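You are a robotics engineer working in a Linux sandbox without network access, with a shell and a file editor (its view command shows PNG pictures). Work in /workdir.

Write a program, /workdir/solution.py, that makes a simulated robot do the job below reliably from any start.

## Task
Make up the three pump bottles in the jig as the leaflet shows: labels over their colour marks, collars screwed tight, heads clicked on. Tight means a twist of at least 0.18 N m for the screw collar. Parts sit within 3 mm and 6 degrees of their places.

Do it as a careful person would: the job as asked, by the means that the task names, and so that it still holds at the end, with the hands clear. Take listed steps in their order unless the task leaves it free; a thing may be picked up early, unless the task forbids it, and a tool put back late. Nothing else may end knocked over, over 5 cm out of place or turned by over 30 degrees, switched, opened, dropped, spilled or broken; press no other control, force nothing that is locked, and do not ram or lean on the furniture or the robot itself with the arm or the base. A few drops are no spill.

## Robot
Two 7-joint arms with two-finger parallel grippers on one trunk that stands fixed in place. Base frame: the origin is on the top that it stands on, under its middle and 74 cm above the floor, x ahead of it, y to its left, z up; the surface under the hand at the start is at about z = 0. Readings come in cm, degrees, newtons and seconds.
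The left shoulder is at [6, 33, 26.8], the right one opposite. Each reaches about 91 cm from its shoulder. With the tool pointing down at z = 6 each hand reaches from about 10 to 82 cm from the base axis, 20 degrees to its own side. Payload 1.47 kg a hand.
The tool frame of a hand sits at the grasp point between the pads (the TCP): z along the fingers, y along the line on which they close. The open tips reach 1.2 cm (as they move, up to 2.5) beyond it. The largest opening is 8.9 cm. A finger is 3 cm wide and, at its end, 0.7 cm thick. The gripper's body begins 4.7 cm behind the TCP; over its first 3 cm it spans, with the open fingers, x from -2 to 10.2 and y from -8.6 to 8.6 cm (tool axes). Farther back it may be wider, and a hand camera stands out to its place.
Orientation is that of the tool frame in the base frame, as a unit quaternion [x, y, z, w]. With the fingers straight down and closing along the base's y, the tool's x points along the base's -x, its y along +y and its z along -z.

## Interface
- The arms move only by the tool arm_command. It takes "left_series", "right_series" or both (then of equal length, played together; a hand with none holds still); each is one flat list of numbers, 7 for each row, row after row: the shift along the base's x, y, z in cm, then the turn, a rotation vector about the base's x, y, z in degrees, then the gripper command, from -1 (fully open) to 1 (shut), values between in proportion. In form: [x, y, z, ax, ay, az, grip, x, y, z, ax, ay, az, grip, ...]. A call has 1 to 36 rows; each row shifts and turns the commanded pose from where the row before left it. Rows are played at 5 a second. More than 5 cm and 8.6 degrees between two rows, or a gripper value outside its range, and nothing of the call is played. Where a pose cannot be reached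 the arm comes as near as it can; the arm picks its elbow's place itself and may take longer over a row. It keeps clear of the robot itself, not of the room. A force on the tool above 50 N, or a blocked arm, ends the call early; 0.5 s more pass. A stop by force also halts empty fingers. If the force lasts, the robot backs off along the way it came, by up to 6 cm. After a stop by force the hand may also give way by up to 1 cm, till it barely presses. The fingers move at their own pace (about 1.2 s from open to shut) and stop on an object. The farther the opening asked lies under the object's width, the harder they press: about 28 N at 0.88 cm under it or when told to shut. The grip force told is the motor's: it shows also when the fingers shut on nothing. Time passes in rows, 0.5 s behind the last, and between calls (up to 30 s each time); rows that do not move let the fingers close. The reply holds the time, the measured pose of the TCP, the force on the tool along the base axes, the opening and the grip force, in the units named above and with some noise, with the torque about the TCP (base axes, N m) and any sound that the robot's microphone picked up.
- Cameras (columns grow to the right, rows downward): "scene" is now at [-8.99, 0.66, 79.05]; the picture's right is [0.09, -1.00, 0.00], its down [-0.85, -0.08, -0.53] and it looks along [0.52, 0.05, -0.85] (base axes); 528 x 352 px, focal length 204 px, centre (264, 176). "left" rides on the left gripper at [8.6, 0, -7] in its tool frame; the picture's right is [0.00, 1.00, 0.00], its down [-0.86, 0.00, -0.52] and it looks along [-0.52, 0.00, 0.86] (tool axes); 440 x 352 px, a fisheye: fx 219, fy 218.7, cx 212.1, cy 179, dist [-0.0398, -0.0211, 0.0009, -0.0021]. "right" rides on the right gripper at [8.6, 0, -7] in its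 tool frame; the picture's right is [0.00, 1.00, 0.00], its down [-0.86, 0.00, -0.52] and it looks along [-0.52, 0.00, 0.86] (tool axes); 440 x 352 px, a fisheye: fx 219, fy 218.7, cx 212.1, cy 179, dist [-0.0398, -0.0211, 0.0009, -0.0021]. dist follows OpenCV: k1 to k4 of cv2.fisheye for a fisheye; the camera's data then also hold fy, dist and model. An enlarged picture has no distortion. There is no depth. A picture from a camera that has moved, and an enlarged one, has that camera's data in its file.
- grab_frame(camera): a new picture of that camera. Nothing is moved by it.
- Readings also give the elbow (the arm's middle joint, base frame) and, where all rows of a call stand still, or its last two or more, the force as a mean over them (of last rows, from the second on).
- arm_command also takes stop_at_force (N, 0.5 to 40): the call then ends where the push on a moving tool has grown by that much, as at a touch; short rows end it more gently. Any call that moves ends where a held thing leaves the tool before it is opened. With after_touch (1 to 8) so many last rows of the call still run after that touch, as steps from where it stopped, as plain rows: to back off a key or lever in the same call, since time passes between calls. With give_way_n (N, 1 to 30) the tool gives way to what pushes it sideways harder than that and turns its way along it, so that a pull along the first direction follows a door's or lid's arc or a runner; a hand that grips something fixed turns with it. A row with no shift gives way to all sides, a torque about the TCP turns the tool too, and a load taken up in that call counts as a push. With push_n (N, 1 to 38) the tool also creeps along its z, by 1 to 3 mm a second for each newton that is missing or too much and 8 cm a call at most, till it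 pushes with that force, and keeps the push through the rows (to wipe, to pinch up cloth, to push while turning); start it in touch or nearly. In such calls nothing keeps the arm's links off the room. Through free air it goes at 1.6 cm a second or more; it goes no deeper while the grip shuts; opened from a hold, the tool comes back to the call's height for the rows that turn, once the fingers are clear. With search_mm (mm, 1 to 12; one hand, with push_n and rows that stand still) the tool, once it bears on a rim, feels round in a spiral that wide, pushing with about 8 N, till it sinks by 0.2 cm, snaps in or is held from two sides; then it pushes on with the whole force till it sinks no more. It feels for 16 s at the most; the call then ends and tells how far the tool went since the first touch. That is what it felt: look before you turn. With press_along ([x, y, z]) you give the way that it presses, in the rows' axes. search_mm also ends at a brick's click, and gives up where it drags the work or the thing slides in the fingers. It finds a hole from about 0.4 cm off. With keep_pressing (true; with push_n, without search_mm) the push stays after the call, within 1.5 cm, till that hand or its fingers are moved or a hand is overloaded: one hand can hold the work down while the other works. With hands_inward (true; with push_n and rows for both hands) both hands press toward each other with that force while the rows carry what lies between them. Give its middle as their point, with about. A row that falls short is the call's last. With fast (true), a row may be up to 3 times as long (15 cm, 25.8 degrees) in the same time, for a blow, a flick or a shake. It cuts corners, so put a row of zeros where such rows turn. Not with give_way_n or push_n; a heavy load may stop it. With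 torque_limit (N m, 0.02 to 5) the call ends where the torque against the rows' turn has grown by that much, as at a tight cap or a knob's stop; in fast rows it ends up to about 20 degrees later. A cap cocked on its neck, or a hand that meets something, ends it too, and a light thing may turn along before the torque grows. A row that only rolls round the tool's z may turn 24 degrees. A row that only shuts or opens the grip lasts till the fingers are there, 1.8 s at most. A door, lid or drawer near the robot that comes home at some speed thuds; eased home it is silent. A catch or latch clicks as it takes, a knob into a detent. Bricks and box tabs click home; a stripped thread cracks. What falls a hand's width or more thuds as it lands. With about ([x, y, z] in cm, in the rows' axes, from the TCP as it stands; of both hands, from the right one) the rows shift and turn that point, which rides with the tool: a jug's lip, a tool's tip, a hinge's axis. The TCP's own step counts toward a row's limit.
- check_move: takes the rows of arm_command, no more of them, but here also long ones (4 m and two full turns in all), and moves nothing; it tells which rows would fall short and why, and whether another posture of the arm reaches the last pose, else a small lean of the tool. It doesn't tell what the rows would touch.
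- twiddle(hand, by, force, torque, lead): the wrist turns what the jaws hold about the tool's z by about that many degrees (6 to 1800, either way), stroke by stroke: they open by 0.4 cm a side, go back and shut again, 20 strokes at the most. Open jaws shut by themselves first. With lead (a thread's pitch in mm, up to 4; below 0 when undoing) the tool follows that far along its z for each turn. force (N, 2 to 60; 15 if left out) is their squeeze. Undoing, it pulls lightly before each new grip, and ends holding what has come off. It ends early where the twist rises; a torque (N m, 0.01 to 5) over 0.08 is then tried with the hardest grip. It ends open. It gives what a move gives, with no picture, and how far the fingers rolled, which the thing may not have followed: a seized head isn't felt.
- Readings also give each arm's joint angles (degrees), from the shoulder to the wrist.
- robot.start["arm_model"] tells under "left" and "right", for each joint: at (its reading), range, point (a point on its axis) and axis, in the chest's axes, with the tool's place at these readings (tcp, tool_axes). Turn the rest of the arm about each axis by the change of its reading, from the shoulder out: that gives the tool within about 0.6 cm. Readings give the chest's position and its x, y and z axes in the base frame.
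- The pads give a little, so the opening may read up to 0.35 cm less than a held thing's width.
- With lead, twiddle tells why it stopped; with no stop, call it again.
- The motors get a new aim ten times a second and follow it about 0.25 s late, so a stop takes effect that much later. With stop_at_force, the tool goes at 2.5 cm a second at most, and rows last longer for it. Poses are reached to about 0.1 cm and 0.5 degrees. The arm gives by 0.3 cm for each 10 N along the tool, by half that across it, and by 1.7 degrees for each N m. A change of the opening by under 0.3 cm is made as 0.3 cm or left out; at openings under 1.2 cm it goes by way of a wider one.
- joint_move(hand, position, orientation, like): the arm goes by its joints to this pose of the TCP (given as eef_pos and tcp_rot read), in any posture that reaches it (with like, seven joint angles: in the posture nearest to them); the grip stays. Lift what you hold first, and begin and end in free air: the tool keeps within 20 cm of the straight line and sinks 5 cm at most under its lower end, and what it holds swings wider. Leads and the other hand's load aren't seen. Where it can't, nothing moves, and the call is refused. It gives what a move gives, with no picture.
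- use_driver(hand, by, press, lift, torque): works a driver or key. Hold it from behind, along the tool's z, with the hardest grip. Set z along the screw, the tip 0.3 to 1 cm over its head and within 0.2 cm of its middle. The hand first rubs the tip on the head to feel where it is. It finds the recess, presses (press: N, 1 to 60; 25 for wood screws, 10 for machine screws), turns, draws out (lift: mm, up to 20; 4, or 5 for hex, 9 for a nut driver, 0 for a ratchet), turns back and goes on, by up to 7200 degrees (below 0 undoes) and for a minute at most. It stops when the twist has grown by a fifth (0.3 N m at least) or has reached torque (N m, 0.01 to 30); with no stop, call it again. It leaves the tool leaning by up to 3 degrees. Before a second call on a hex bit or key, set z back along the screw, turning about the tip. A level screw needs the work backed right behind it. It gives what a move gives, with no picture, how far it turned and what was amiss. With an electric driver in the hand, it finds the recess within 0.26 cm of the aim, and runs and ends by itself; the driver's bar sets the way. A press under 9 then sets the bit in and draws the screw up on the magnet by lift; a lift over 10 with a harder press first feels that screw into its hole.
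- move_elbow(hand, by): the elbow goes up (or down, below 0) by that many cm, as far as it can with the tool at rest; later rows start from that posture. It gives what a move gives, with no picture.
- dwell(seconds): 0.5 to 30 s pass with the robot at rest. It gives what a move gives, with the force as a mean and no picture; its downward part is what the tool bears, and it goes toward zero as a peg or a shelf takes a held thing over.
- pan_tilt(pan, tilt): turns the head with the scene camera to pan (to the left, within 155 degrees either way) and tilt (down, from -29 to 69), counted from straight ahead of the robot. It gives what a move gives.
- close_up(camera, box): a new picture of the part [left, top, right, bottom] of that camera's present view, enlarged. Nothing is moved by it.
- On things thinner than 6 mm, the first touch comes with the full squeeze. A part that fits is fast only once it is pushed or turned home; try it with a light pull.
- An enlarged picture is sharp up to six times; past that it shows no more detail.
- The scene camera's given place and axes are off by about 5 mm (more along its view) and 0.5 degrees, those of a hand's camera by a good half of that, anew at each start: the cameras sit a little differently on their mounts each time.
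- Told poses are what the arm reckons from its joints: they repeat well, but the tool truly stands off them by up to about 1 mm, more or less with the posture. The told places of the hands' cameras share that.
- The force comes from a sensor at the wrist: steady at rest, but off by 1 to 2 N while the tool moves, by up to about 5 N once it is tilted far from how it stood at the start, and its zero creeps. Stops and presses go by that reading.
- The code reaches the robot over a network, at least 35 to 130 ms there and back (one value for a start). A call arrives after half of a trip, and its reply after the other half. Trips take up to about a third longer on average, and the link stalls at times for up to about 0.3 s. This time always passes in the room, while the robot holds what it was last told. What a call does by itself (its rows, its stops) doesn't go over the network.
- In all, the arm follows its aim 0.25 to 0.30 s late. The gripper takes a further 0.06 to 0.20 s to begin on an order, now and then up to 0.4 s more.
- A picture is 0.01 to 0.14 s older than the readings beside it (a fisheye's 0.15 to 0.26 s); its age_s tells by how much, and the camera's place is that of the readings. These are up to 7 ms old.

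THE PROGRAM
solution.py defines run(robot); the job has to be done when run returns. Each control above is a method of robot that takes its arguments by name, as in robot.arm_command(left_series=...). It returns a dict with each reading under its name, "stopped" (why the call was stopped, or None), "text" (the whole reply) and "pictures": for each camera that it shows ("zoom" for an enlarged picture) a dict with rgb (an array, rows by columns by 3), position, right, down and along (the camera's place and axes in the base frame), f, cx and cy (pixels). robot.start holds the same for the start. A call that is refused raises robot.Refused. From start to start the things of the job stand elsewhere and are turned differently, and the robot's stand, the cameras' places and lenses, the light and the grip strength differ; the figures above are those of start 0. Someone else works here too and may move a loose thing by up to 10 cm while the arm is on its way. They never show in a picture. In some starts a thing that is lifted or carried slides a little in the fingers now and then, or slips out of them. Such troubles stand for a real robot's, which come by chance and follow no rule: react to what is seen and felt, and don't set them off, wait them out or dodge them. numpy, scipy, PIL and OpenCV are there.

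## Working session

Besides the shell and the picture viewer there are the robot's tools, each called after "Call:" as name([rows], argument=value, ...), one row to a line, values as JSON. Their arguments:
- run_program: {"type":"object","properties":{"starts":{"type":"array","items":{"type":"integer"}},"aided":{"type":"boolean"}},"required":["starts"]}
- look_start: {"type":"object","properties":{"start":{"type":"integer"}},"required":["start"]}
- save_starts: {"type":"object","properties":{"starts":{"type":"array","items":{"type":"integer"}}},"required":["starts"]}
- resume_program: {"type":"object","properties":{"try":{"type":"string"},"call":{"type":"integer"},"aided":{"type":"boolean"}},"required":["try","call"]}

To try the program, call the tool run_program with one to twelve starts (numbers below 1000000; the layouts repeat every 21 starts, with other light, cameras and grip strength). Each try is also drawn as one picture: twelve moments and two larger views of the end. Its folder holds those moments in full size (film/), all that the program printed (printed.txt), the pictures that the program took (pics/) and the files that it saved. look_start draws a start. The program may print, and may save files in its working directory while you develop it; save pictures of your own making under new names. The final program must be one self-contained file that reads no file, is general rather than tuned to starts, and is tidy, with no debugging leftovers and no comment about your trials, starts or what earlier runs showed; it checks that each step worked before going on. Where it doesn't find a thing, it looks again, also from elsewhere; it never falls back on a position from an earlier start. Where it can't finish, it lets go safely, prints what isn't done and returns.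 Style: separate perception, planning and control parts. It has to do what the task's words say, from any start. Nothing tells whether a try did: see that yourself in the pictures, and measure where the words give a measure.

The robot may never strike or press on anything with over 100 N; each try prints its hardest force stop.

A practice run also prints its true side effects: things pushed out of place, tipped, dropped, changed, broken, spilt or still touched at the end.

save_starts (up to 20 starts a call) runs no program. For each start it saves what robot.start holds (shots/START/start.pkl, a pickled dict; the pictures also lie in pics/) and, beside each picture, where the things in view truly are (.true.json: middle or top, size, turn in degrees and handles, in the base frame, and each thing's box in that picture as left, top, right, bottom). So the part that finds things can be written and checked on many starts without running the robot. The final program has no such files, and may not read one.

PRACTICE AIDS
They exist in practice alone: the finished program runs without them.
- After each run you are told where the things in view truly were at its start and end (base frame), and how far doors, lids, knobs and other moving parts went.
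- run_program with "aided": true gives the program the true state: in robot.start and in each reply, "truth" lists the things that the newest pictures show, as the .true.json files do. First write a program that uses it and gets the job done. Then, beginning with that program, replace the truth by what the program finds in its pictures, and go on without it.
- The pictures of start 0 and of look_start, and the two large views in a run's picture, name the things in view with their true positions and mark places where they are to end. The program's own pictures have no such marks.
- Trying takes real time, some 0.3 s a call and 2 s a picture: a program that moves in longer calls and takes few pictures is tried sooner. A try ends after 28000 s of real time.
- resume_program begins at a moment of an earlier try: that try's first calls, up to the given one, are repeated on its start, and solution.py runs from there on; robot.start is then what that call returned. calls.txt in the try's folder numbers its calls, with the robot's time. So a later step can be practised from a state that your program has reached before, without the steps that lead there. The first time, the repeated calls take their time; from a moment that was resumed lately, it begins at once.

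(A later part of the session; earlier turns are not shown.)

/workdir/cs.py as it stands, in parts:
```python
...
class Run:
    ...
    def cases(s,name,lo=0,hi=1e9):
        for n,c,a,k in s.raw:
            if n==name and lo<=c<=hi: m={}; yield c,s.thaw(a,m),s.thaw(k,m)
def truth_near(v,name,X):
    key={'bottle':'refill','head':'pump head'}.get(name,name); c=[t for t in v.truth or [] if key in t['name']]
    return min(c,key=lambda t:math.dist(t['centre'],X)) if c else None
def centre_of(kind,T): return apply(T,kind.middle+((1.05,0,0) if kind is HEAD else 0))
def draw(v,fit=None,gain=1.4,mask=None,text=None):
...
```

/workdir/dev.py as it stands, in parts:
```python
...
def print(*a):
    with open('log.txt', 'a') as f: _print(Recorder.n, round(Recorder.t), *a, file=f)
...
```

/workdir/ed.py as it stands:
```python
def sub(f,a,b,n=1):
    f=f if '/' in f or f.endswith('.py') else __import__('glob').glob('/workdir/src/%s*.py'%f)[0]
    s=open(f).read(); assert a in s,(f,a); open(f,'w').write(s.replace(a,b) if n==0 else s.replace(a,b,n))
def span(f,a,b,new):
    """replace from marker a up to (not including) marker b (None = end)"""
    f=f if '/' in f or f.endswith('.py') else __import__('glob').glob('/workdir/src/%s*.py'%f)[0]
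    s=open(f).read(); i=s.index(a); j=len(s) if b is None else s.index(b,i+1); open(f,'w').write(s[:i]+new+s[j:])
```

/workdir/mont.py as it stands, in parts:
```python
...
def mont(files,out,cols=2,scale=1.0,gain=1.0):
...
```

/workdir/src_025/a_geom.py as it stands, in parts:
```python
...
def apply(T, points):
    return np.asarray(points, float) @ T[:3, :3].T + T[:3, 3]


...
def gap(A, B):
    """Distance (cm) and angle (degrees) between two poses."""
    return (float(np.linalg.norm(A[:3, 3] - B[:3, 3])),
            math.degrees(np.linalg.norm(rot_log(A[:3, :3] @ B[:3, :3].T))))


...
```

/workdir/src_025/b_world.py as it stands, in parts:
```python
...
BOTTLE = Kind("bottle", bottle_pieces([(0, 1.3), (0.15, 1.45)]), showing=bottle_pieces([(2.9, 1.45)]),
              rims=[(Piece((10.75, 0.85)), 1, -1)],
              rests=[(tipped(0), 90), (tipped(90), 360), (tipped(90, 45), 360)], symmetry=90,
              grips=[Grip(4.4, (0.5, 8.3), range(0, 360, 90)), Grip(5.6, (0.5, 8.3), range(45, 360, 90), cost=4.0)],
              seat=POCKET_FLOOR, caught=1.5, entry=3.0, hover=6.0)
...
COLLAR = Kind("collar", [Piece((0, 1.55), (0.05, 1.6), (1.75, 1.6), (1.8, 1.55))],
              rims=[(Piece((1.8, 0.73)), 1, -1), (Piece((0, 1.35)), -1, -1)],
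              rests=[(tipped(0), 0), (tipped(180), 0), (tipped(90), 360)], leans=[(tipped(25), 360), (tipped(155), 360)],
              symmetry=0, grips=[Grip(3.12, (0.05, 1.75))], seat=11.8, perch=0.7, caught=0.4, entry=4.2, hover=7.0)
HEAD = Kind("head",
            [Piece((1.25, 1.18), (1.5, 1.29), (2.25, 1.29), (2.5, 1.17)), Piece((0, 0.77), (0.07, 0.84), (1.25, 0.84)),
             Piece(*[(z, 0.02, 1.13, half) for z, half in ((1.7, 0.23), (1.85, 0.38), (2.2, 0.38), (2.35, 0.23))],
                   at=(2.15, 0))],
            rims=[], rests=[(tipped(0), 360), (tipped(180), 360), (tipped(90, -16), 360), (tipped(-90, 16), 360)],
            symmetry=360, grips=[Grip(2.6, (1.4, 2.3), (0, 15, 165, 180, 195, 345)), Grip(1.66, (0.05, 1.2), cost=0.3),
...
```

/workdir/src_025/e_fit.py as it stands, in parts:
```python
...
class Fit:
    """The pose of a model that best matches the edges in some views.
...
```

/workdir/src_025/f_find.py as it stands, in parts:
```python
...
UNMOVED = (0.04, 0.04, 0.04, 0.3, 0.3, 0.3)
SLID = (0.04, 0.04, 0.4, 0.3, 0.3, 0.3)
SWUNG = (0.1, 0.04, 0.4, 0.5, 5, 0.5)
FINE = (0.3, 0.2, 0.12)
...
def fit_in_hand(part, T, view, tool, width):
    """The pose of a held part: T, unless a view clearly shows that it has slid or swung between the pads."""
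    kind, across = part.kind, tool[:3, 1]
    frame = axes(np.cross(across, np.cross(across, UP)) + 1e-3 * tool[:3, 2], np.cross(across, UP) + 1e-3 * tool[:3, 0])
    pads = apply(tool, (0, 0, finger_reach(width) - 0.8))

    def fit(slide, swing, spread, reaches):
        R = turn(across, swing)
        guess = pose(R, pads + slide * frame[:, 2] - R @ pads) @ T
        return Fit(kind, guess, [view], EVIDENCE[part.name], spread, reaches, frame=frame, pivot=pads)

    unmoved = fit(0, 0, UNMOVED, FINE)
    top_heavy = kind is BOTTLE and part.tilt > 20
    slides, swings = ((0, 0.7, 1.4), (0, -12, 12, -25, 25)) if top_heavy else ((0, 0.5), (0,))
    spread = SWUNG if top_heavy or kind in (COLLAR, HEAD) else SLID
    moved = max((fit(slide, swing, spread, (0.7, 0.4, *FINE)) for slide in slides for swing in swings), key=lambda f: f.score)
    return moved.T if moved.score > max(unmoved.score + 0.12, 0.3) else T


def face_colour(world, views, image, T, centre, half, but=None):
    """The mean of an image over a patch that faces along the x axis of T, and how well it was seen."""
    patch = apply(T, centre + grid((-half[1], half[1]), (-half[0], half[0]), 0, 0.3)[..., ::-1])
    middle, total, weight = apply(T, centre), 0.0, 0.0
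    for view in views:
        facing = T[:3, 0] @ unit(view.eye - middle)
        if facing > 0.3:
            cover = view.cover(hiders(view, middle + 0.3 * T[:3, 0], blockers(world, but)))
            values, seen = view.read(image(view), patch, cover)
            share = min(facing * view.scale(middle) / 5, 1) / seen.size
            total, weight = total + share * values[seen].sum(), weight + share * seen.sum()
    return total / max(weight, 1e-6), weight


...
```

Call:
run_program(starts=[9,15,17,0,1,6,7,10,18,8,21,22], aided=true)

```text
start 9: the program ran to its end; ended at 637 s after 510 calls; force stops 0; side effects: none; picture: runs/026_start9/film.png
truly, at the start (base frame, cm): pink refill bottle middle [38.8, 21.7, 6.3], turned 89.0 degrees; pump insert middle [46.0, 27.5, 7.7], turned -90.0 degrees; green refill bottle middle [37.6, 14.0, 6.3], turned 86.0 degrees; pump insert middle [46.0, 21.5, 7.7], turned -90.0 degrees; blue refill bottle middle [39.3, -30.6, 6.3], turned 67.0 degrees; pump insert middle [46.0, 15.5, 7.7], turned -90.0 degrees; screw collar middle [26.5, -41.1, 1.8], turned 90.0 degrees; pump head middle [24.4, -15.9, 2.2], turned 67.0 degrees; screw collar middle [41.1, -41.9, 1.8], turned -152.0 degrees; pump head middle [47.4, -36.6, 2.2], turned -4.0 degrees; screw collar middle [30.5, -18.8, 1.8], turned -30.0 degrees; pump head middle [27.7, -33.0, 2.2], turned 105.0 degrees; bottle jig middle [39.0, -5.5, 3.1], turned -90.0 degrees; pump kit board middle [37.0, -5.5, 5.2], turned -90.0 degrees; pump bottle leaflet middle [64.6, -4.5, 13.3], turned -90.0 degrees
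truly, at the end (base frame, cm): pink refill bottle middle [38.9, 3.0, 7.7], turned -90.0 degrees; pump insert middle [40.9, 9.3, 1.8], turned -92.0 degrees; green refill bottle middle [39.0, -5.5, 7.7], turned -90.0 degrees; pump insert middle [26.7, 9.0, 1.8], turned -31.0 degrees; blue refill bottle middle [38.9, -14.0, 7.7], turned -90.0 degrees; pump insert middle [49.9, -20.0, 1.7], turned -110.0 degrees; screw collar middle [26.5, -41.1, 1.8], turned 90.0 degrees; pump head middle [24.4, -15.9, 2.2], turned 67.0 degrees; screw collar middle [29.0, -11.4, 2.4], turned 97.0 degrees; pump head middle [47.4, -36.6, 2.2], turned -4.0 degrees; screw collar middle [30.5, -18.8, 1.8], turned -30.0 degrees; pump head middle [30.1, -16.1, 2.2], turned -112.0 degrees; bottle jig middle [39.0, -5.5, 3.1], turned -90.0 degrees; pump kit board middle [37.0, -5.5, 5.2], turned -90.0 degrees; pump bottle leaflet middle [64.6, -4.5, 13.3], turned -90.0 degrees

start 15: the program ran to its end; ended at 712 s after 534 calls; force stops 0; side effects: none; picture: runs/026_start15/film.png
truly, at the start (base frame, cm): pink refill bottle middle [20.6, 14.0, 6.3], turned 115.0 degrees; pump insert middle [41.0, 32.5, 7.7], turned -90.0 degrees; green refill bottle middle [18.6, 26.2, 6.3], turned -70.0 degrees; pump insert middle [41.0, 26.5, 7.7], turned -90.0 degrees; blue refill bottle middle [42.1, -37.2, 6.3], turned 100.0 degrees; pump insert middle [41.0, 20.5, 7.7], turned -90.0 degrees; screw collar middle [42.0, -5.4, 1.8], turned 168.0 degrees; pump head middle [23.0, 0.5, 2.2], turned -93.0 degrees; screw collar middle [43.6, -19.5, 1.8], turned 25.0 degrees; pump head middle [18.6, -5.6, 2.2], turned -179.0 degrees; screw collar middle [17.3, -13.1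, 1.8], turned -161.0 degrees; pump head middle [23.2, -39.4, 1.3], turned -108.0 degrees; pump bottle leaflet middle [58.9, -0.2, 13.3], turned -90.0 degrees; bottle jig middle [34.0, -0.5, 3.1], turned -90.0 degrees; pump kit board middle [32.0, -0.5, 5.2], turned -90.0 degrees
truly, at the end (base frame, cm): pink refill bottle middle [34.0, 8.0, 7.7], turned -90.0 degrees; pump insert middle [36.7, 19.4, 1.8], turned -132.0 degrees; green refill bottle middle [34.1, -0.5, 7.7], turned -90.0 degrees; pump insert middle [16.5, 10.8, 1.6], turned -98.0 degrees; blue refill bottle middle [34.1, -9.0, 7.7], turned -90.0 degrees; pump insert middle [15.8, 7.3, 1.2], turned 95.0 degrees; screw collar middle [42.0, -5.4, 1.8], turned 168.0 degrees; pump head middle [11.8, -0.9, 0.9], turned 139.0 degrees; screw collar middle [48.0, 16.4, 1.5], turned -25.0 degrees; pump head middle [18.6, -5.6, 2.2], turned -179.0 degrees; screw collar middle [17.3, -13.1, 1.8], turned -161.0 degrees; pump head middle [23.2, -39.4, 1.3], turned -108.0 degrees; bottle jig middle [34.0, -0.5, 3.1], turned -90.0 degrees; pump kit board middle [32.0, -0.5, 5.2], turned -90.0 degrees; pump bottle leaflet middle [58.9, -0.2, 13.3], turned -90.0 degrees

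start 17: the program ran to its end; ended at 694 s after 549 calls; force stops 0; side effects: none; picture: runs/026_start17/film.png
truly, at the start (base frame, cm): pink refill bottle middle [25.2, 6.2, 6.3], turned 177.0 degrees; pump insert middle [46.0, 27.5, 7.7], turned -90.0 degrees; green refill bottle middle [23.7, 23.3, 6.3], turned 89.0 degrees; pump insert middle [46.0, 21.5, 7.7], turned -90.0 degrees; blue refill bottle middle [29.4, -12.9, 6.3], turned 50.0 degrees; pump insert middle [46.0, 15.5, 7.7], turned -90.0 degrees; screw collar middle [48.5, -34.6, 1.8], turned -27.0 degrees; pump head middle [49.6, -7.9, 2.2], turned -106.0 degrees; screw collar middle [24.1, -39.4, 1.8], turned 177.0 degrees; pump head middle [46.8, -14.5, 2.2], turned -179.0 degrees; screw collar middle [42.6, -34.4, 1.8], turned -155.0 degrees; pump head middle [44.6, -25.3, 2.2], turned 19.0 degrees; bottle jig middle [39.0, -5.5, 3.1], turned -90.0 degrees; pump kit board middle [37.0, -5.5, 5.2], turned -90.0 degrees; pump bottle leaflet middle [64.1, -6.4, 13.3], turned -88.0 degrees
truly, at the end (base frame, cm): pink refill bottle middle [38.9, 2.9, 7.7], turned -90.0 degrees; pump insert middle [43.1, 14.7, 1.8], turned -5.0 degrees; green refill bottle middle [38.9, -5.5, 7.7], turned -90.0 degrees; pump insert middle [31.4, -1.1, 1.8], turned -10.0 degrees; blue refill bottle middle [38.9, -14.0, 7.7], turned -90.0 degrees; pump insert middle [40.3, -9.2, 6.1], turned -50.0 degrees; screw collar middle [48.5, -34.6, 1.8], turned -27.0 degrees; pump head middle [49.6, -7.9, 2.2], turned -106.0 degrees; screw collar middle [28.5, -8.4, 1.8], turned -148.0 degrees; pump head middle [46.8, -14.5, 2.2], turned -179.0 degrees; screw collar middle [42.6, -34.4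, 1.8], turned -155.0 degrees; pump head middle [52.5, 5.2, 2.3], turned -127.0 degrees; bottle jig middle [39.0, -5.5, 3.1], turned -90.0 degrees; pump kit board middle [37.0, -5.5, 5.2], turned -90.0 degrees; pump bottle leaflet middle [64.1, -6.4, 13.3], turned -88.0 degrees

start 0: the program ran to its end; ended at 677 s after 524 calls; force stops 0; side effects: none; picture: runs/026_start0/film.png
truly, at the start (base frame, cm): pink refill bottle middle [30.7, 2.8, 6.3], turned 91.0 degrees; pump insert middle [46.0, 37.5, 7.7], turned -90.0 degrees; green refill bottle middle [39.2, 36.2, 6.3], turned 52.0 degrees; pump insert middle [46.0, 31.5, 7.7], turned -90.0 degrees; blue refill bottle middle [42.9, -20.0, 6.3], turned 77.0 degrees; pump insert middle [46.0, 25.5, 7.7], turned -90.0 degrees; screw collar middle [35.3, -15.2, 1.8], turned 165.0 degrees; pump head middle [25.7, 11.5, 2.2], turned 42.0 degrees; screw collar middle [25.4, -13.8, 1.8], turned -81.0 degrees; pump head middle [22.2, -1.6, 2.2], turned -37.0 degrees; screw collar middle [43.7, -33.1, 1.6], turned 171.0 degrees; pump head middle [34.2, -31.1, 2.2], turned -35.0 degrees; bottle jig middle [39.0, 4.5, 3.1], turned -90.0 degrees; pump kit board middle [37.0, 4.5, 5.2], turned -90.0 degrees; pump bottle leaflet middle [63.6, 5.2, 13.3], turned -90.0 degrees
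truly, at the end (base frame, cm): pink refill bottle middle [39.0, 13.0, 7.7], turned -90.0 degrees; pump insert middle [38.9, 29.1, 1.8], turned -134.0 degrees; green refill bottle middle [39.1, 4.5, 7.7], turned -90.0 degrees; pump insert middle [40.2, 0.0, 6.0], turned -93.0 degrees; blue refill bottle middle [39.1, -4.0, 7.7], turned -90.0 degrees; pump insert middle [45.5, 10.9, 1.8], turned 165.0 degrees; screw collar middle [35.3, -15.2, 1.8], turned 165.0 degrees; pump head middle [25.7, 11.5, 2.2], turned 42.0 degrees; screw collar middle [25.4, -13.8, 1.8], turned -81.0 degrees; pump head middle [22.2, -1.6, 2.2], turned -37.0 degrees; screw collar middle [24.2, -7.9, 2.4], turned -39.0 degrees; pump head middle [39.0, -25.2, 2.2], turned -40.0 degrees; bottle jig middle [39.0, 4.5, 3.1], turned -90.0 degrees; pump kit board middle [37.0, 4.5, 5.2], turned -90.0 degrees

start 1: the program ran to its end; ended at 417 s after 328 calls; force stops 0; side effects: none; picture: runs/026_start1/film.png
truly, at the start (base frame, cm): pink refill bottle middle [26.8, 7.2, 6.3], turned -46.0 degrees; pump insert middle [46.0, 17.5, 7.7], turned -90.0 degrees; green refill bottle middle [24.8, -2.3, 6.3], turned 141.0 degrees; pump insert middle [46.0, 11.5, 7.7], turned -90.0 degrees; blue refill bottle middle [42.6, -35.5, 6.3], turned 158.0 degrees; pump insert middle [46.0, 5.5, 7.7], turned -90.0 degrees; screw collar middle [21.5, -37.3, 1.6], turned 151.0 degrees; pump head middle [20.7, -54.0, 1.3], turned -154.0 degrees; screw collar middle [46.2, -49.2, 1.8], turned -42.0 degrees; pump head middle [32.8, -39.0, 2.2], turned 117.0 degrees; screw collar middle [36.1, -53.6, 1.4], turned 162.0 degrees; pump head middle [49.5, -29.9, 2.2], turned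 70.0 degrees; bottle jig middle [39.0, -15.5, 3.1], turned -90.0 degrees; pump kit board middle [37.0, -15.5, 5.2], turned -90.0 degrees; pump bottle leaflet middle [64.6, -12.7, 13.3], turned -90.0 degrees
truly, at the end (base frame, cm): pink refill bottle middle [41.2, -20.3, 10.7], turned -138.0 degrees; pump insert middle [46.0, 17.5, 7.7], turned -90.0 degrees; green refill bottle middle [41.4, -28.5, 7.5], turned 46.0 degrees; pump insert middle [46.0, 11.5, 7.7], turned -90.0 degrees; blue refill bottle middle [27.4, -13.3, 3.1], turned 177.0 degrees; pump insert middle [53.6, -12.8, 0.9], turned 176.0 degrees; screw collar middle [21.5, -37.3, 1.6], turned 151.0 degrees; pump head middle [20.7, -54.0, 1.3], turned -154.0 degrees; screw collar middle [46.2, -49.2, 1.8], turned -42.0 degrees; pump head middle [32.8, -39.0, 2.2], turned 117.0 degrees; screw collar middle [36.1, -53.6, 1.4], turned 162.0 degrees; pump head middle [49.5, -29.9, 2.2], turned 70.0 degrees; bottle jig middle [39.0, -15.5, 3.1], turned -90.0 degrees; pump kit board middle [37.0, -15.5, 5.2], turned -90.0 degrees; pump bottle leaflet middle [64.6, -12.7, 13.3], turned -90.0 degrees

start 6: the program ran to its end; ended at 673 s after 500 calls; force stops 0; side effects: none; picture: runs/026_start6/film.png
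truly, at the start (base frame, cm): pink refill bottle middle [29.5, 16.7, 6.3], turned -113.0 degrees; pump insert middle [46.0, 37.5, 7.7], turned -90.0 degrees; green refill bottle middle [41.1, 36.3, 6.3], turned 88.0 degrees; pump insert middle [46.0, 31.5, 7.7], turned -90.0 degrees; blue refill bottle middle [36.8, -13.8, 6.3], turned 87.0 degrees; pump insert middle [46.0, 25.5, 7.7], turned -90.0 degrees; screw collar middle [49.6, -28.4, 1.8], turned -170.0 degrees; pump head middle [31.0, -29.1, 2.2], turned -31.0 degrees; screw collar middle [28.5, 0.2, 1.8], turned -6.0 degrees; pump head middle [40.3, -34.7, 1.3], turned -85.0 degrees; screw collar middle [48.4, -33.8, 1.4], turned -124.0 degrees; pump head middle [20.2, 0.9, 1.3], turned -146.0 degrees; bottle jig middle [39.0, 4.5, 3.1], turned -90.0 degrees; pump kit board middle [37.0, 4.5, 5.2], turned -90.0 degrees; pump bottle leaflet middle [64.3, -0.9, 13.3], turned -92.0 degrees
truly, at the end (base frame, cm): pink refill bottle middle [39.0, 12.9, 7.7], turned -89.0 degrees; pump insert middle [29.6, 6.4, 1.8], turned -177.0 degrees; green refill bottle middle [39.0, 4.5, 7.7], turned -89.0 degrees; pump insert middle [36.3, 0.9, 6.0], turned -125.0 degrees; blue refill bottle middle [39.0, -4.1, 7.7], turned -90.0 degrees; pump insert middle [46.5, -0.3, 1.8], turned 140.0 degrees; screw collar middle [49.6, -28.4, 1.8], turned -170.0 degrees; pump head middle [24.6, 19.4, 2.2], turned 93.0 degrees; screw collar middle [28.5, 0.2, 1.8], turned -6.0 degrees; pump head middle [40.3, -34.7, 1.3], turned -85.0 degrees; screw collar middle [48.3, -33.6, 1.4], turned -132.0 degrees; pump head middle [20.2, 0.9, 1.3], turned -146.0 degrees; bottle jig middle [39.0, 4.5, 3.1], turned -90.0 degrees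; pump kit board middle [37.0, 4.5, 5.2], turned -90.0 degrees; pump bottle leaflet middle [64.3, -0.9, 13.3], turned -92.0 degrees

start 7: the program ran to its end; ended at 689 s after 524 calls; force stops 0; side effects: none; picture: runs/026_start7/film.png
truly, at the start (base frame, cm): pink refill bottle middle [29.9, -6.8, 6.3], turned -121.0 degrees; pump insert middle [46.0, 17.5, 7.7], turned -90.0 degrees; green refill bottle middle [36.4, 19.3, 6.3], turned 151.0 degrees; pump insert middle [46.0, 11.5, 7.7], turned -90.0 degrees; blue refill bottle middle [44.0, -41.3, 6.3], turned 21.0 degrees; pump insert middle [46.0, 5.5, 7.7], turned -90.0 degrees; screw collar middle [42.1, -47.6, 1.8], turned -2.0 degrees; pump head middle [35.6, -43.1, 2.2], turned -58.0 degrees; screw collar middle [34.3, -53.6, 1.4], turned 168.0 degrees; pump head middle [30.2, -16.2, 2.2], turned -30.0 degrees; screw collar middle [49.0, -22.8, 1.8], turned 149.0 degrees; pump head middle [26.6, -41.4, 2.2], turned 43.0 degrees; pump bottle leaflet middle [64.1, -14.6, 13.3], turned -92.0 degrees; bottle jig middle [39.0, -15.5, 3.1], turned -90.0 degrees; pump kit board middle [37.0, -15.5, 5.2], turned -90.0 degrees
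truly, at the end (base frame, cm): pink refill bottle middle [39.0, -7.0, 7.7], turned -89.0 degrees; pump insert middle [44.9, -13.4, 1.8], turned -178.0 degrees; green refill bottle middle [39.0, -15.5, 7.7], turned -90.0 degrees; pump insert middle [45.3, -18.8, 4.3], turned 140.0 degrees; blue refill bottle middle [39.0, -24.1, 7.7], turned -90.0 degrees; pump insert middle [53.4, -22.6, 0.9], turned -168.0 degrees; screw collar middle [42.1, -47.6, 1.8], turned -2.0 degrees; pump head middle [35.6, -43.1, 2.2], turned -58.0 degrees; screw collar middle [27.8, -1.4, 2.4], turned -176.0 degrees; pump head middle [30.2, -16.2, 2.2], turned -30.0 degrees; screw collar middle [49.0, -22.8, 1.8], turned 149.0 degrees; pump head middle [41.9, -12.3, 7.3], turned 17.0 degrees; bottle jig middle [39.0, -15.5, 3.1], turned -90.0 degrees; pump kit board middle [37.0, -15.5, 5.2], turned -90.0 degrees; pump bottle leaflet middle [64.2, -14.6, 13.3], turned -92.0 degrees

start 10: the program ran to its end; ended at 688 s after 508 calls; force stops 0; side effects: none; picture: runs/026_start10/film.png
truly, at the start (base frame, cm): pink refill bottle middle [24.6, 33.3, 6.3], turned 64.0 degrees; pump insert middle [46.0, 37.5, 7.7], turned -90.0 degrees; green refill bottle middle [40.0, 33.2, 6.3], turned 95.0 degrees; pump insert middle [46.0, 31.5, 7.7], turned -90.0 degrees; blue refill bottle middle [49.4, -23.7, 6.3], turned 154.0 degrees; pump insert middle [46.0, 25.5, 7.7], turned -90.0 degrees; screw collar middle [20.9, 9.6, 1.4], turned 72.0 degrees; pump head middle [37.1, -14.7, 2.2], turned 125.0 degrees; screw collar middle [43.6, -14.3, 1.8], turned 62.0 degrees; pump head middle [24.1, -11.7, 2.2], turned -12.0 degrees; screw collar middle [21.3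, -1.8, 1.6], turned 109.0 degrees; pump head middle [39.2, -33.1, 1.3], turned 168.0 degrees; pump bottle leaflet middle [64.1, 2.6, 13.3], turned -88.0 degrees; bottle jig middle [39.0, 4.5, 3.1], turned -90.0 degrees; pump kit board middle [37.0, 4.5, 5.2], turned -90.0 degrees
truly, at the end (base frame, cm): pink refill bottle middle [39.0, 13.0, 7.7], turned -90.0 degrees; pump insert middle [45.6, 19.6, 1.8], turned -136.0 degrees; green refill bottle middle [39.0, 4.5, 7.7], turned -90.0 degrees; pump insert middle [41.4, 28.2, 1.8], turned -4.0 degrees; blue refill bottle middle [39.0, -4.0, 7.7], turned -90.0 degrees; pump insert middle [40.3, 9.4, 6.1], turned -69.0 degrees; screw collar middle [20.9, 9.6, 1.4], turned 72.0 degrees; pump head middle [37.1, -14.7, 2.2], turned 125.0 degrees; screw collar middle [43.6, -14.3, 1.8], turned 62.0 degrees; pump head middle [30.9, -0.1, 2.2], turned 67.0 degrees; screw collar middle [49.1, 5.1, 1.8], turned 100.0 degrees; pump head middle [39.2, -33.1, 1.3], turned 168.0 degrees; bottle jig middle [39.0, 4.5, 3.1], turned -90.0 degrees; pump kit board middle [37.0, 4.5, 5.2], turned -90.0 degrees; pump bottle leaflet middle [64.1, 2.6, 13.3], turned -88.0 degrees

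start 18: the program ran to its end; ended at 465 s after 339 calls; force stops 0; side effects: none; picture: runs/026_start18/film.png
truly, at the start (base frame, cm): pink refill bottle middle [24.2, 3.2, 6.3], turned -56.0 degrees; pump insert middle [46.0, 37.5, 7.7], turned -90.0 degrees; green refill bottle middle [37.7, 38.8, 6.3], turned 74.0 degrees; pump insert middle [46.0, 31.5, 7.7], turned -90.0 degrees; blue refill bottle middle [43.8, -24.0, 6.3], turned 104.0 degrees; pump insert middle [46.0, 25.5, 7.7], turned -90.0 degrees; screw collar middle [50.8, 15.3, 1.8], turned 100.0 degrees; pump head middle [29.7, -20.7, 2.2], turned -3.0 degrees; screw collar middle [35.0, -30.9, 1.8], turned 114.0 degrees; pump head middle [46.5, -33.6, 1.0], turned 23.0 degrees; screw collar middle [29.5, -11.1, 1.8], turned 106.0 degrees; pump head middle [50.0, -10.7, 2.2], turned 32.0 degrees; bottle jig middle [39.0, 4.5, 3.1], turned -90.0 degrees; pump kit board middle [37.0, 4.5, 5.2], turned -90.0 degrees; pump bottle leaflet middle [64.4, 1.1, 13.3], turned -89.0 degrees
truly, at the end (base frame, cm): pink refill bottle middle [42.1, 29.2, 3.1], turned -172.0 degrees; pump insert middle [46.0, 37.5, 7.7], turned -90.0 degrees; green refill bottle middle [38.9, 4.5, 7.7], turned -90.0 degrees; pump insert middle [25.4, 0.9, 1.7], turned -108.0 degrees; blue refill bottle middle [28.1, -4.7, 3.1], turned 55.0 degrees; pump insert middle [46.0, 25.5, 7.7], turned -90.0 degrees; screw collar middle [50.8, 15.3, 1.8], turned 100.0 degrees; pump head middle [29.7, -20.7, 2.2], turned -4.0 degrees; screw collar middle [35.0, -30.9, 1.8], turned 113.0 degrees; pump head middle [46.5, -33.6, 1.0], turned 23.0 degrees; screw collar middle [29.5, -11.1, 1.8],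 turned 106.0 degrees; pump head middle [50.0, -10.7, 2.2], turned 32.0 degrees; bottle jig middle [39.0, 4.5, 3.1], turned -90.0 degrees; pump kit board middle [37.0, 4.5, 5.2], turned -90.0 degrees; pump bottle leaflet middle [64.4, 1.1, 13.3], turned -89.0 degrees

start 8: the program ran to its end; ended at 399 s after 308 calls; force stops 0; side effects: none; picture: runs/026_start8/film.png
truly, at the start (base frame, cm): pink refill bottle middle [27.2, -0.7, 6.3], turned 20.0 degrees; pump insert middle [46.0, 17.5, 7.7], turned -90.0 degrees; green refill bottle middle [28.5, -11.2, 6.3], turned 83.0 degrees; pump insert middle [46.0, 11.5, 7.7], turned -90.0 degrees; blue refill bottle middle [47.8, -19.3, 6.3], turned -149.0 degrees; pump insert middle [46.0, 5.5, 7.7], turned -90.0 degrees; screw collar middle [47.4, -45.1, 1.8], turned 53.0 degrees; pump head middle [44.8, -37.9, 2.2], turned -125.0 degrees; screw collar middle [23.2, -41.0, 1.8], turned 59.0 degrees; pump head middle [41.0, -53.9, 1.3], turned -95.0 degrees; screw collar middle [29.7, -43.8, 1.8], turned -55.0 degrees; pump head middle [15.4, -27.1, 1.3], turned 95.0 degrees; bottle jig middle [39.0, -15.5, 3.1], turned -90.0 degrees; pump bottle leaflet middle [64.1, -12.8, 13.3], turned -91.0 degrees; pump kit board middle [37.0, -15.5, 5.2], turned -90.0 degrees
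truly, at the end (base frame, cm): pink refill bottle middle [39.0, -7.0, 7.7], turned -90.0 degrees; pump insert middle [48.3, -20.4, 1.8], turned -18.0 degrees; green refill bottle middle [42.4, -33.0, 3.1], turned 61.0 degrees; pump insert middle [46.0, 11.5, 7.7], turned -90.0 degrees; blue refill bottle middle [41.8, -16.1, 7.5], turned 162.0 degrees; pump insert middle [46.0, 5.5, 7.7], turned -90.0 degrees; screw collar middle [47.4, -45.1, 1.8], turned 53.0 degrees; pump head middle [44.8, -37.9, 2.2], turned -125.0 degrees; screw collar middle [23.2, -41.0, 1.8], turned 59.0 degrees; pump head middle [41.0, -53.9, 1.3], turned -95.0 degrees; screw collar middle [29.7, -43.8, 1.8], turned -55.0 degrees; pump head middle [15.4, -27.1, 1.3], turned 95.0 degrees; bottle jig middle [39.0, -15.5, 3.1], turned -90.0 degrees; pump kit board middle [37.0, -15.5, 5.2], turned -90.0 degrees; pump bottle leaflet middle [64.1, -12.8, 13.3], turned -91.0 degrees

start 21: the program ran to its end; ended at 733 s after 613 calls; force stops 0; side effects: refill green is still touched; picture: runs/026_start21/film.png
truly, at the start (base frame, cm): pink refill bottle middle [30.7, 2.8, 6.3], turned 91.0 degrees; pump insert middle [46.0, 37.5, 7.7], turned -90.0 degrees; green refill bottle middle [39.2, 36.2, 6.3], turned 52.0 degrees; pump insert middle [46.0, 31.5, 7.7], turned -90.0 degrees; blue refill bottle middle [42.9, -20.0, 6.3], turned 77.0 degrees; pump insert middle [46.0, 25.5, 7.7], turned -90.0 degrees; screw collar middle [35.3, -15.2, 1.8], turned 165.0 degrees; pump head middle [25.7, 11.5, 2.2], turned 42.0 degrees; screw collar middle [25.4, -13.8, 1.8], turned -81.0 degrees; pump head middle [22.2, -1.6, 2.2], turned -37.0 degrees; screw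 collar middle [43.7, -33.1, 1.6], turned 171.0 degrees; pump head middle [34.2, -31.1, 2.2], turned -35.0 degrees; bottle jig middle [39.0, 4.5, 3.1], turned -90.0 degrees; pump kit board middle [37.0, 4.5, 5.2], turned -90.0 degrees; pump bottle leaflet middle [63.6, 5.2, 13.3], turned -90.0 degrees
truly, at the end (base frame, cm): pink refill bottle middle [30.7, 2.8, 6.3], turned 91.0 degrees; pump insert middle [46.0, 37.5, 7.7], turned -90.0 degrees; green refill bottle middle [41.2, 50.5, 17.2], turned -29.0 degrees; pump insert middle [46.0, 31.5, 7.7], turned -90.0 degrees; blue refill bottle middle [42.9, -20.0, 6.3], turned 77.0 degrees; pump insert middle [46.0, 25.5, 7.7], turned -90.0 degrees; screw collar middle [35.3, -15.2, 1.8], turned 165.0 degrees; pump head middle [25.7, 11.5, 2.2], turned 42.0 degrees; screw collar middle [25.4, -13.8, 1.8], turned -81.0 degrees; pump head middle [22.2, -1.6, 2.2], turned -37.0 degrees; screw collar middle [43.7, -33.2, 1.5], turned 171.0 degrees; pump head middle [34.2, -31.1, 2.2], turned -35.0 degrees; bottle jig middle [39.0, 4.5, 3.1], turned -90.0 degrees; pump kit board middle [37.0, 4.5, 5.2], turned -90.0 degrees; pump bottle leaflet middle [63.6, 5.2, 13.3], turned -90.0 degrees
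CRASH

start 22: the program ran to its end; ended at 725 s after 547 calls; force stops 0; side effects: none; picture: runs/026_start22/film.png
truly, at the start (base frame, cm): pink refill bottle middle [26.8, 7.2, 6.3], turned -46.0 degrees; pump insert middle [46.0, 17.5, 7.7], turned -90.0 degrees; green refill bottle middle [24.8, -2.3, 6.3], turned 141.0 degrees; pump insert middle [46.0, 11.5, 7.7], turned -90.0 degrees; blue refill bottle middle [42.6, -35.5, 6.3], turned 158.0 degrees; pump insert middle [46.0, 5.5, 7.7], turned -90.0 degrees; screw collar middle [21.5, -37.3, 1.6], turned 151.0 degrees; pump head middle [20.7, -54.0, 1.3], turned -154.0 degrees; screw collar middle [46.2, -49.2, 1.8], turned -42.0 degrees; pump head middle [32.8, -39.0, 2.2], turned 117.0 degrees; screw collar middle [36.1, -53.6, 1.4], turned 162.0 degrees; pump head middle [49.5, -29.9, 2.2], turned 70.0 degrees; bottle jig middle [39.0, -15.5, 3.1], turned -90.0 degrees; pump kit board middle [37.0, -15.5, 5.2], turned -90.0 degrees; pump bottle leaflet middle [64.6, -12.7, 13.3], turned -90.0 degrees
truly, at the end (base frame, cm): pink refill bottle middle [39.1, -7.0, 7.7], turned -90.0 degrees; pump insert middle [28.4, -16.9, 1.8], turned 125.0 degrees; green refill bottle middle [39.0, -15.5, 7.7], turned -90.0 degrees; pump insert middle [50.6, -24.8, 1.7], turned 45.0 degrees; blue refill bottle middle [39.0, -24.0, 7.7], turned -90.0 degrees; pump insert middle [36.9, -10.8, 6.0], turned -119.0 degrees; screw collar middle [53.5, -14.7, 1.5], turned -40.0 degrees; pump head middle [20.7, -54.0, 1.3], turned -154.0 degrees; screw collar middle [46.2, -49.2, 1.8], turned -42.0 degrees; pump head middle [42.9, -22.4, 6.1], turned -40.0 degrees; screw collar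 middle [36.1, -53.6, 1.4], turned 162.0 degrees; pump head middle [49.5, -29.9, 2.2], turned 70.0 degrees; bottle jig middle [39.0, -15.5, 3.1], turned -90.0 degrees; pump kit board middle [37.0, -15.5, 5.2], turned -90.0 degrees; pump bottle leaflet middle [64.6, -12.7, 13.3], turned -90.0 degrees
```

```bash
cd /workdir; cut -c1-200 runs/026_start21/log.txt | head -50; echo ...; tail -22 runs/026_start21/log.txt | cut -c1-200
```

```text
82 108 candidate pink bottle 0.75 [30.74  2.77  6.3 ] None
82 108 candidate green bottle 0.63 [39.28 36.21  6.27] None
82 108 candidate blue bottle 0.69 [ 42.84 -20.01   6.28] None
82 108 candidate insert 0.72 [46.03 31.5  12.16] None
82 108 candidate insert 0.68 [46.05 25.51 12.14] None
82 108 candidate insert 0.64 [46.04 37.49 12.16] None
82 108 candidate collar 0.59 [ 43.69 -33.27   1.49] None
82 108 candidate collar 0.69 [ 25.41 -13.88   1.8 ] None
82 108 candidate collar 0.71 [ 35.36 -15.28   1.79] None
82 108 candidate head 0.52 [ 34.8  -30.32   2.13] None
82 108 candidate head 0.61 [22.88 -0.85  2.15] None
82 108 candidate head 0.51 [25.03 12.23  2.15] None
91 136 locate green bottle (0.67, array([0.58, 0.73]), array([39.22, 36.14,  6.32]), 0)
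91 136 label green bottle [0.5 0.  0.5 0.5]
94 140 locate green bottle (0.65, array([0.66, 0.64, 0.66]), array([39.21, 36.16,  6.33]), 0)
94 140 label green bottle [0.  0.  0.5 0.5]
100 149 locate green bottle (0.63, array([0.49, 0.63, 0.78]), array([39.23, 36.1 ,  6.29]), 0)
100 149 label green bottle [0.  0.  0.  0.5]
104 155 locate green bottle (0.56, array([0.73, 0.45, 0.54]), array([39.28, 36.22,  6.31]), 0)
104 155 label green bottle [0.   0.   0.   0.95]
104 155 plan green bottle [39.28 36.22  0.93] 0 left cost 1.4 w 4.4 pitch 0 mount
110 165 confirm green bottle 0.75 [-0.   -0.14 -0.01] 2.0 [39.28 36.08  0.92]
115 174 grip green bottle 4.4 4.45
123 182 aim jig 0.82 [-0.07  0.   -0.  ]
128 190 fit green bottle [-0.03 -0.06] 3 2.33 [-0.5  0.   0.4]
130 192 fit green bottle [-0.02 -0.07] 8 2.33 [-0.2  0.3  0.5]
139 202 fit green bottle [-0.    0.02] 3 2.68 [-0.3  0.  -0.2]
141 204 fit green bottle [ 0.01 -0.  ] 8 2.38 [-0.1  0.2  0.4]
150 214 fit green bottle [-0.04 -0.04] 3 2.32 [-3.9 -3.9  0.1]
152 216 fit green bottle [-0.04 -0.03] 8 2.33 [-3.7 -4.   0.3]
161 226 fit green bottle [ 0.01 -0.07] 3 2.9 [-0.2 -0.2  0. ]
163 228 fit green bottle [ 0.02 -0.05] 8 2.33 [-0.2 -0.3  0.2]
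172 238 fit green bottle [-0.    0.03] 3 2.32 [ 2.7 -0.2 -0.6]
174 240 fit green bottle [-0.    0.02] 8 2.31 [ 2.9 -0.5 -0.3]
183 250 fit green bottle [ 0.02 -0.02] 3 2.33 [2.1 2.5 0.9]
185 252 fit green bottle [ 0.01 -0.03] 8 2.33 [2.1 3.2 1. ]
194 261 fit green bottle [ 0.03 -0.03] 3 2.65 [-4.1  4.   1.4]
196 264 fit green bottle [0.   0.04] 8 2.34 [-5.   5.1  4. ]
205 273 fit green bottle [ 0.11 -0.06] 3 3.04 [-0.9  0.1 -0.1]
207 275 fit green bottle [ 0.11 -0.08] 8 3.04 [-0.9  0.2  0.6]
216 285 fit green bottle [-0.05 -0.02] 3 3.29 [-0.2  0.  -0.3]
218 288 fit green bottle [-0.04 -0.08] 8 2.4 [-0.4  0.3  0.4]
227 297 fit green bottle [-0.08 -0.01] 3 2.4 [-0.2 -0.2  0.6]
229 300 fit green bottle [-0.05 -0.03] 8 2.4 [0.1 0.3 0.4]
238 310 fit green bottle [ 0.03 -0.06] 3 2.38 [-0.3 -0.1  0.3]
240 312 fit green bottle [ 0.06 -0.09] 8 2.38 [-0.2  0.2  0.2]
249 322 fit green bottle [-0.04 -0.02] 3 2.35 [-0.3  0.   0.3]
251 324 fit green bottle [-0.04 -0.03] 8 2.35 [-0.4  0.2  0.4]
260 333 fit green bottle [ 0.03 -0.01] 3 2.79 [ 0.   0.2 -0.5]
262 336 fit green bottle [ 0.08 -0.06] 8 2.33 [-0.1  0.   0.6]
...
582 693 Setback: something is under the green bottle.
591 703 set down 2.739787364778535
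592 705 Setback: something is under the green bottle.
601 716 set down 2.6797527839416384
602 718 Setback: something is under the green bottle.
611 729 set down 2.6698220021455468
612 731 Setback: something is under the green bottle.
613 732 Traceback (most recent call last):
  File "solution.py", line 2565, in run
    try: _run(Recorder(robot))
         ~~~~^^^^^^^^^^^^^^^^^
  File "solution.py", line 2611, in _run
    def _run(robot): _collect(Job(robot))
                     ~~~~~~~~^^^^^^^^^^^^
  File "solution.py", line 2575, in _collect
    while sum(p.pocket is not None for p in W.parts) < nb: s.attempt(s.advance)
                                                           ~~~~~~~~~^^^^^^^^^^^
  File "solution.py", line 2370, in attempt
    raise Stuck(str(setback)) from None
<run_path>.Stuck: something is under the green bottle

613 732 end real 1205 cpu 33
```

```bash
cd /workdir; grep -vE " fit green" runs/026_start21/log.txt | sed -n 21,60p | cut -c1-160; python3 - <<'E'
from cs import *
R=Run('026_start21'); ims=[]
for c,a,k in R.cases('fit_in_hand'):
    part,T,v,tool,w=a
    t=truth_near(v,'bottle',apply(T,BOTTLE.middle)); print(c,apply(T,BOTTLE.middle),t and (t['centre'],t['tilt']))
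    if len(ims)<6:
        f=Fit(BOTTLE,T,[v],greenness,UNMOVED,FINE); ims.append(draw(v,f,text='%d %.2f'%(c,f.score)))
mont(ims,'v/a.png',3)
E
```

```text
104 155 plan green bottle [39.28 36.22  0.93] 0 left cost 1.4 w 4.4 pitch 0 mount
110 165 confirm green bottle 0.75 [-0.   -0.14 -0.01] 2.0 [39.28 36.08  0.92]
115 174 grip green bottle 4.4 4.45
123 182 aim jig 0.82 [-0.07  0.   -0.  ]
330 410 Setback: the green bottle does not go into its place.
336 414 aim jig 0.82 [-0.08  0.04 -0.  ]
541 639 Setback: the green bottle does not go into its place.
551 652 set down 2.3397970940520114
552 654 Setback: something is under the green bottle.
561 665 set down 2.9197970739132497
562 667 Setback: something is under the green bottle.
571 678 set down 2.8697770850349134
572 680 Setback: something is under the green bottle.
581 690 set down 2.8197570506090983
582 693 Setback: something is under the green bottle.
591 703 set down 2.739787364778535
592 705 Setback: something is under the green bottle.
601 716 set down 2.6797527839416384
602 718 Setback: something is under the green bottle.
611 729 set down 2.6698220021455468
612 731 Setback: something is under the green bottle.
613 732 Traceback (most recent call last):
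  File "solution.py", line 2565, in run
    try: _run(Recorder(robot))
         ~~~~^^^^^^^^^^^^^^^^^
  File "solution.py", line 2611, in _run
    def _run(robot): _collect(Job(robot))
                     ~~~~~~~~^^^^^^^^^^^^
  File "solution.py", line 2575, in _collect
    while sum(p.pocket is not None for p in W.parts) < nb: s.attempt(s.advance)
                                                           ~~~~~~~~~^^^^^^^^^^^
  File "solution.py", line 2370, in attempt
    raise Stuck(str(setback)) from None
<run_path>.Stuck: something is under the green bottle

613 732 end real 1205 cpu 33
118 [39.28 36.05 19.81] ([39.2, 36.1, 17.5], 1)
122 [39.07  4.43 19.71] ([39.2, 4.5, 17.4], 0)
332 [39.14  4.34 19.77] ([39.2, 4.4, 17.5], 3)
335 [39.08  4.46 19.75] ([39.1, 4.5, 17.5], 2)
543 [39.39  4.39 19.95] ([39.4, 4.5, 17.7], 2)
547 [41.23 50.55 19.74] ([41.2, 50.6, 17.5], 2)
554 [41.13 50.46 19.73] ([41.1, 50.5, 16.9], 2)
557 [41.27 50.49 19.8 ] ([41.2, 50.5, 17.0], 2)
564 [41.25 50.54 19.79] ([41.2, 50.5, 17.0], 2)
567 [41.29 50.52 19.76] ([41.2, 50.5, 17.0], 2)
574 [41.17 50.57 19.71] ([41.1, 50.6, 16.9], 2)
577 [41.31 50.5  19.79] ([41.3, 50.5, 17.0], 2)
584 [41.36 50.48 19.72] ([41.3, 50.5, 17.0], 2)
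587 [41.22 50.45 19.71] ([41.2, 50.5, 17.0], 2)
594 [41.24 50.48 19.73] ([41.2, 50.5, 17.1], 2)
597 [41.25 50.48 19.81] ([41.2, 50.5, 17.2], 1)
604 [41.13 50.57 19.75] ([41.1, 50.6, 17.1], 1)
607 [41.26 50.49 19.84] ([41.2, 50.5, 17.2], 1)
```

View /workdir/v/a.png

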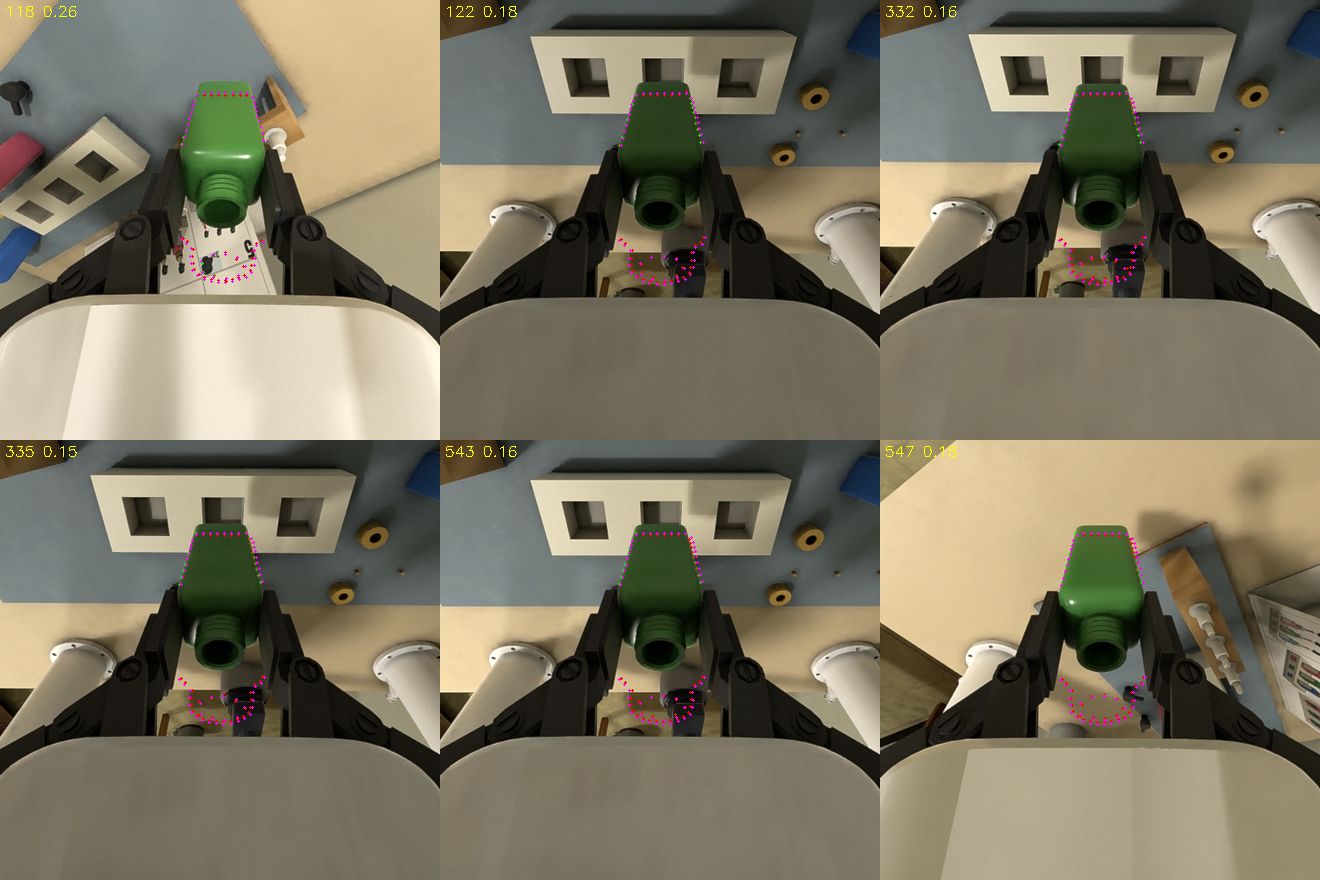

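```bash
cd /workdir; python3 - <<'E'
from ed import *
span('f_',"    unmoved = fit(0, 0, UNMOVED, FINE)","def face_colour",'''    def best(slides):
        return max((fit(slide, swing, spread, (0.7, 0.4, *FINE)) for slide in slides for swing in swings), key=lambda f: f.score)

    top_heavy = kind is BOTTLE and part.tilt > 20
    swings = (0, -12, 12, -25, 25) if top_heavy else (0,)
    spread = SWUNG if top_heavy or kind in (COLLAR, HEAD) else SLID
    score, margin = fit(0, 0, UNMOVED, FINE).score, 0.12
    for slides in ((0, 0.5), np.arange(1, min(kind.size, 4), 0.6)):
        moved = best(slides)
        if moved.score > max(score + margin, 0.3):
            T, score = moved.T, moved.score
    return T


''')
sub('f_',"score, margin = fit(0, 0, UNMOVED, FINE).score, 0.12","score = fit(0, 0, UNMOVED, FINE).score")
sub('f_',"max(score + margin, 0.3)","max(score + 0.12, 0.3)")
E
cat > t52.py <<'E'
from cs import *
n=0
for run in sys.argv[1:]:
    R=Run(run.split('/')[-1])
    for c,a,k in R.cases('fit_in_hand'):
        part,T,v,tool,w=a; F=fit_in_hand(*a); t=truth_near(v,part.kind.name,apply(T,part.kind.middle)); n+=1
        if not t: continue
        e0,e1=(centre_of(part.kind,X)-t['centre'] for X in(T,F))
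        if np.linalg.norm(e1)>.35 or gap(F,T)[0]>.6: print(R.run,c,part.name,round(part.tilt),'was',e0,'now',e1,flush=True)
print(n)
E
(python3 t52.py runs/026_start{21,0,1,6} runs/024_* > o1.txt 2>&1 &  python3 t52.py runs/025_* > o2.txt 2>&1; wait); cat o1.txt o2.txt | cut -c1-130
```

```text
026_start21 118 green bottle 0 was [ 0.08 -0.05  2.31] now [ 0.09 -0.1  -0.05]
026_start21 122 green bottle 0 was [-0.13 -0.07  2.31] now [-0.14 -0.04 -0.01]
026_start21 332 green bottle 0 was [-0.06 -0.06  2.27] now [-0.06 -0.04 -0.  ]
026_start21 335 green bottle 0 was [-0.02 -0.04  2.25] now [-0.02  0.   -0.06]
026_start21 543 green bottle 0 was [-0.01 -0.11  2.25] now [-0.01 -0.08 -0.11]
026_start21 547 green bottle 0 was [ 0.03 -0.05  2.24] now [ 0.01 -0.04 -0.04]
026_start21 554 green bottle 0 was [ 0.03 -0.04  2.83] now [ 0.02 -0.05 -0.04]
026_start21 557 green bottle 0 was [ 0.07 -0.01  2.8 ] now [ 0.06 -0.01 -0.08]
026_start21 564 green bottle 0 was [0.05 0.04 2.79] now [ 0.02  0.04 -0.05]
026_start21 567 green bottle 0 was [0.09 0.02 2.76] now [ 0.08  0.02 -0.06]
026_start21 574 green bottle 0 was [ 0.07 -0.03  2.81] now [ 0.04 -0.03  0.02]
026_start21 577 green bottle 0 was [0.01 0.   2.79] now [0.   0.   0.03]
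026_start21 584 green bottle 0 was [ 0.06 -0.02  2.72] now [ 0.03 -0.    0.01]
026_start21 587 green bottle 0 was [ 0.02 -0.05  2.71] now [ 0.01 -0.06  0.01]
026_start21 594 green bottle 0 was [ 0.04 -0.02  2.63] now [ 0.01 -0.01 -0.03]
026_start21 597 green bottle 0 was [ 0.05 -0.02  2.61] now [ 0.04 -0.01 -0.04]
026_start21 604 green bottle 0 was [ 0.03 -0.03  2.65] now [ 0.   -0.02  0.05]
026_start21 607 green bottle 0 was [ 0.06 -0.01  2.64] now [ 0.04 -0.    0.04]
024_start41 300 blue bottle 0 was [-0.04 -0.05  0.36] now [-0.04 -0.05  0.36]
024_start53 133 green bottle 90 was [-0.04 -0.34 -0.08] now [-0.04 -0.34 -0.08]
024_start53 137 green bottle 90 was [ 0.05  0.01 -0.35] now [ 0.05  0.01 -0.35]
024_start53 202 pink bottle 90 was [0.06 0.04 0.34] now [ 0.13  0.07 -0.07]
024_start54 415 insert 0 was [-0.24 -0.26 -0.09] now [-0.24 -0.26 -0.09]
024_start56 111 green bottle 90 was [0.03 0.07 0.3 ] now [-0.04 -0.04 -0.12]
024_start56 145 pink bottle 90 was [ 0.04 -0.04  0.25] now [ 0.11 -0.02 -0.07]
024_start56 251 blue bottle 90 was [ 0.07  0.32 -0.04] now [0.06 0.14 0.07]
351
025_start64 437 insert 84 was [1.07 0.05 2.27] now [1.07 0.05 2.27]
025_start64 442 insert 84 was [-0.15 -3.03 -1.36] now [-0.15 -3.03 -1.36]
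025_start66 126 green bottle 90 was [-0.01 -0.4  -0.01] now [-0.01 -0.4  -0.01]
025_start66 199 green bottle 90 was [ 0.03 -0.04  0.05] now [-0.01  0.12  0.87]
025_start66 201 green bottle 90 was [-0.01  0.12  0.87] now [-0.01  0.12  0.87]
025_start66 204 green bottle 90 was [ 0.06 -0.27  0.9 ] now [ 0.06 -0.27  0.9 ]
025_start68 514 insert 84 was [ 0.05 -0.18  0.01] now [ 0.21 -0.19 -0.27]
025_start70 456 blue bottle 0 was [0.04 0.13 0.51] now [0.04 0.13 0.51]
025_start71 329 blue bottle 90 was [ 0.92 -0.02  2.42] now [0.45 0.04 0.54]
025_start71 334 blue bottle 90 was [0.13 0.08 1.35] now [0.13 0.08 1.35]
025_start71 341 blue bottle 90 was [0.12 0.07 1.29] now [0.12 0.07 1.29]
025_start71 344 blue bottle 90 was [0.12 0.07 1.29] now [0.12 0.07 1.29]
025_start71 351 blue bottle 90 was [0.18 0.1  1.31] now [ 0.1  -0.09  0.78]
025_start71 354 blue bottle 90 was [0.19 0.12 1.28] now [ 0.11 -0.08  0.77]
025_start71 398 blue bottle 90 was [0.02 0.1  2.59] now [-0.06  0.01 -0.09]
249
```

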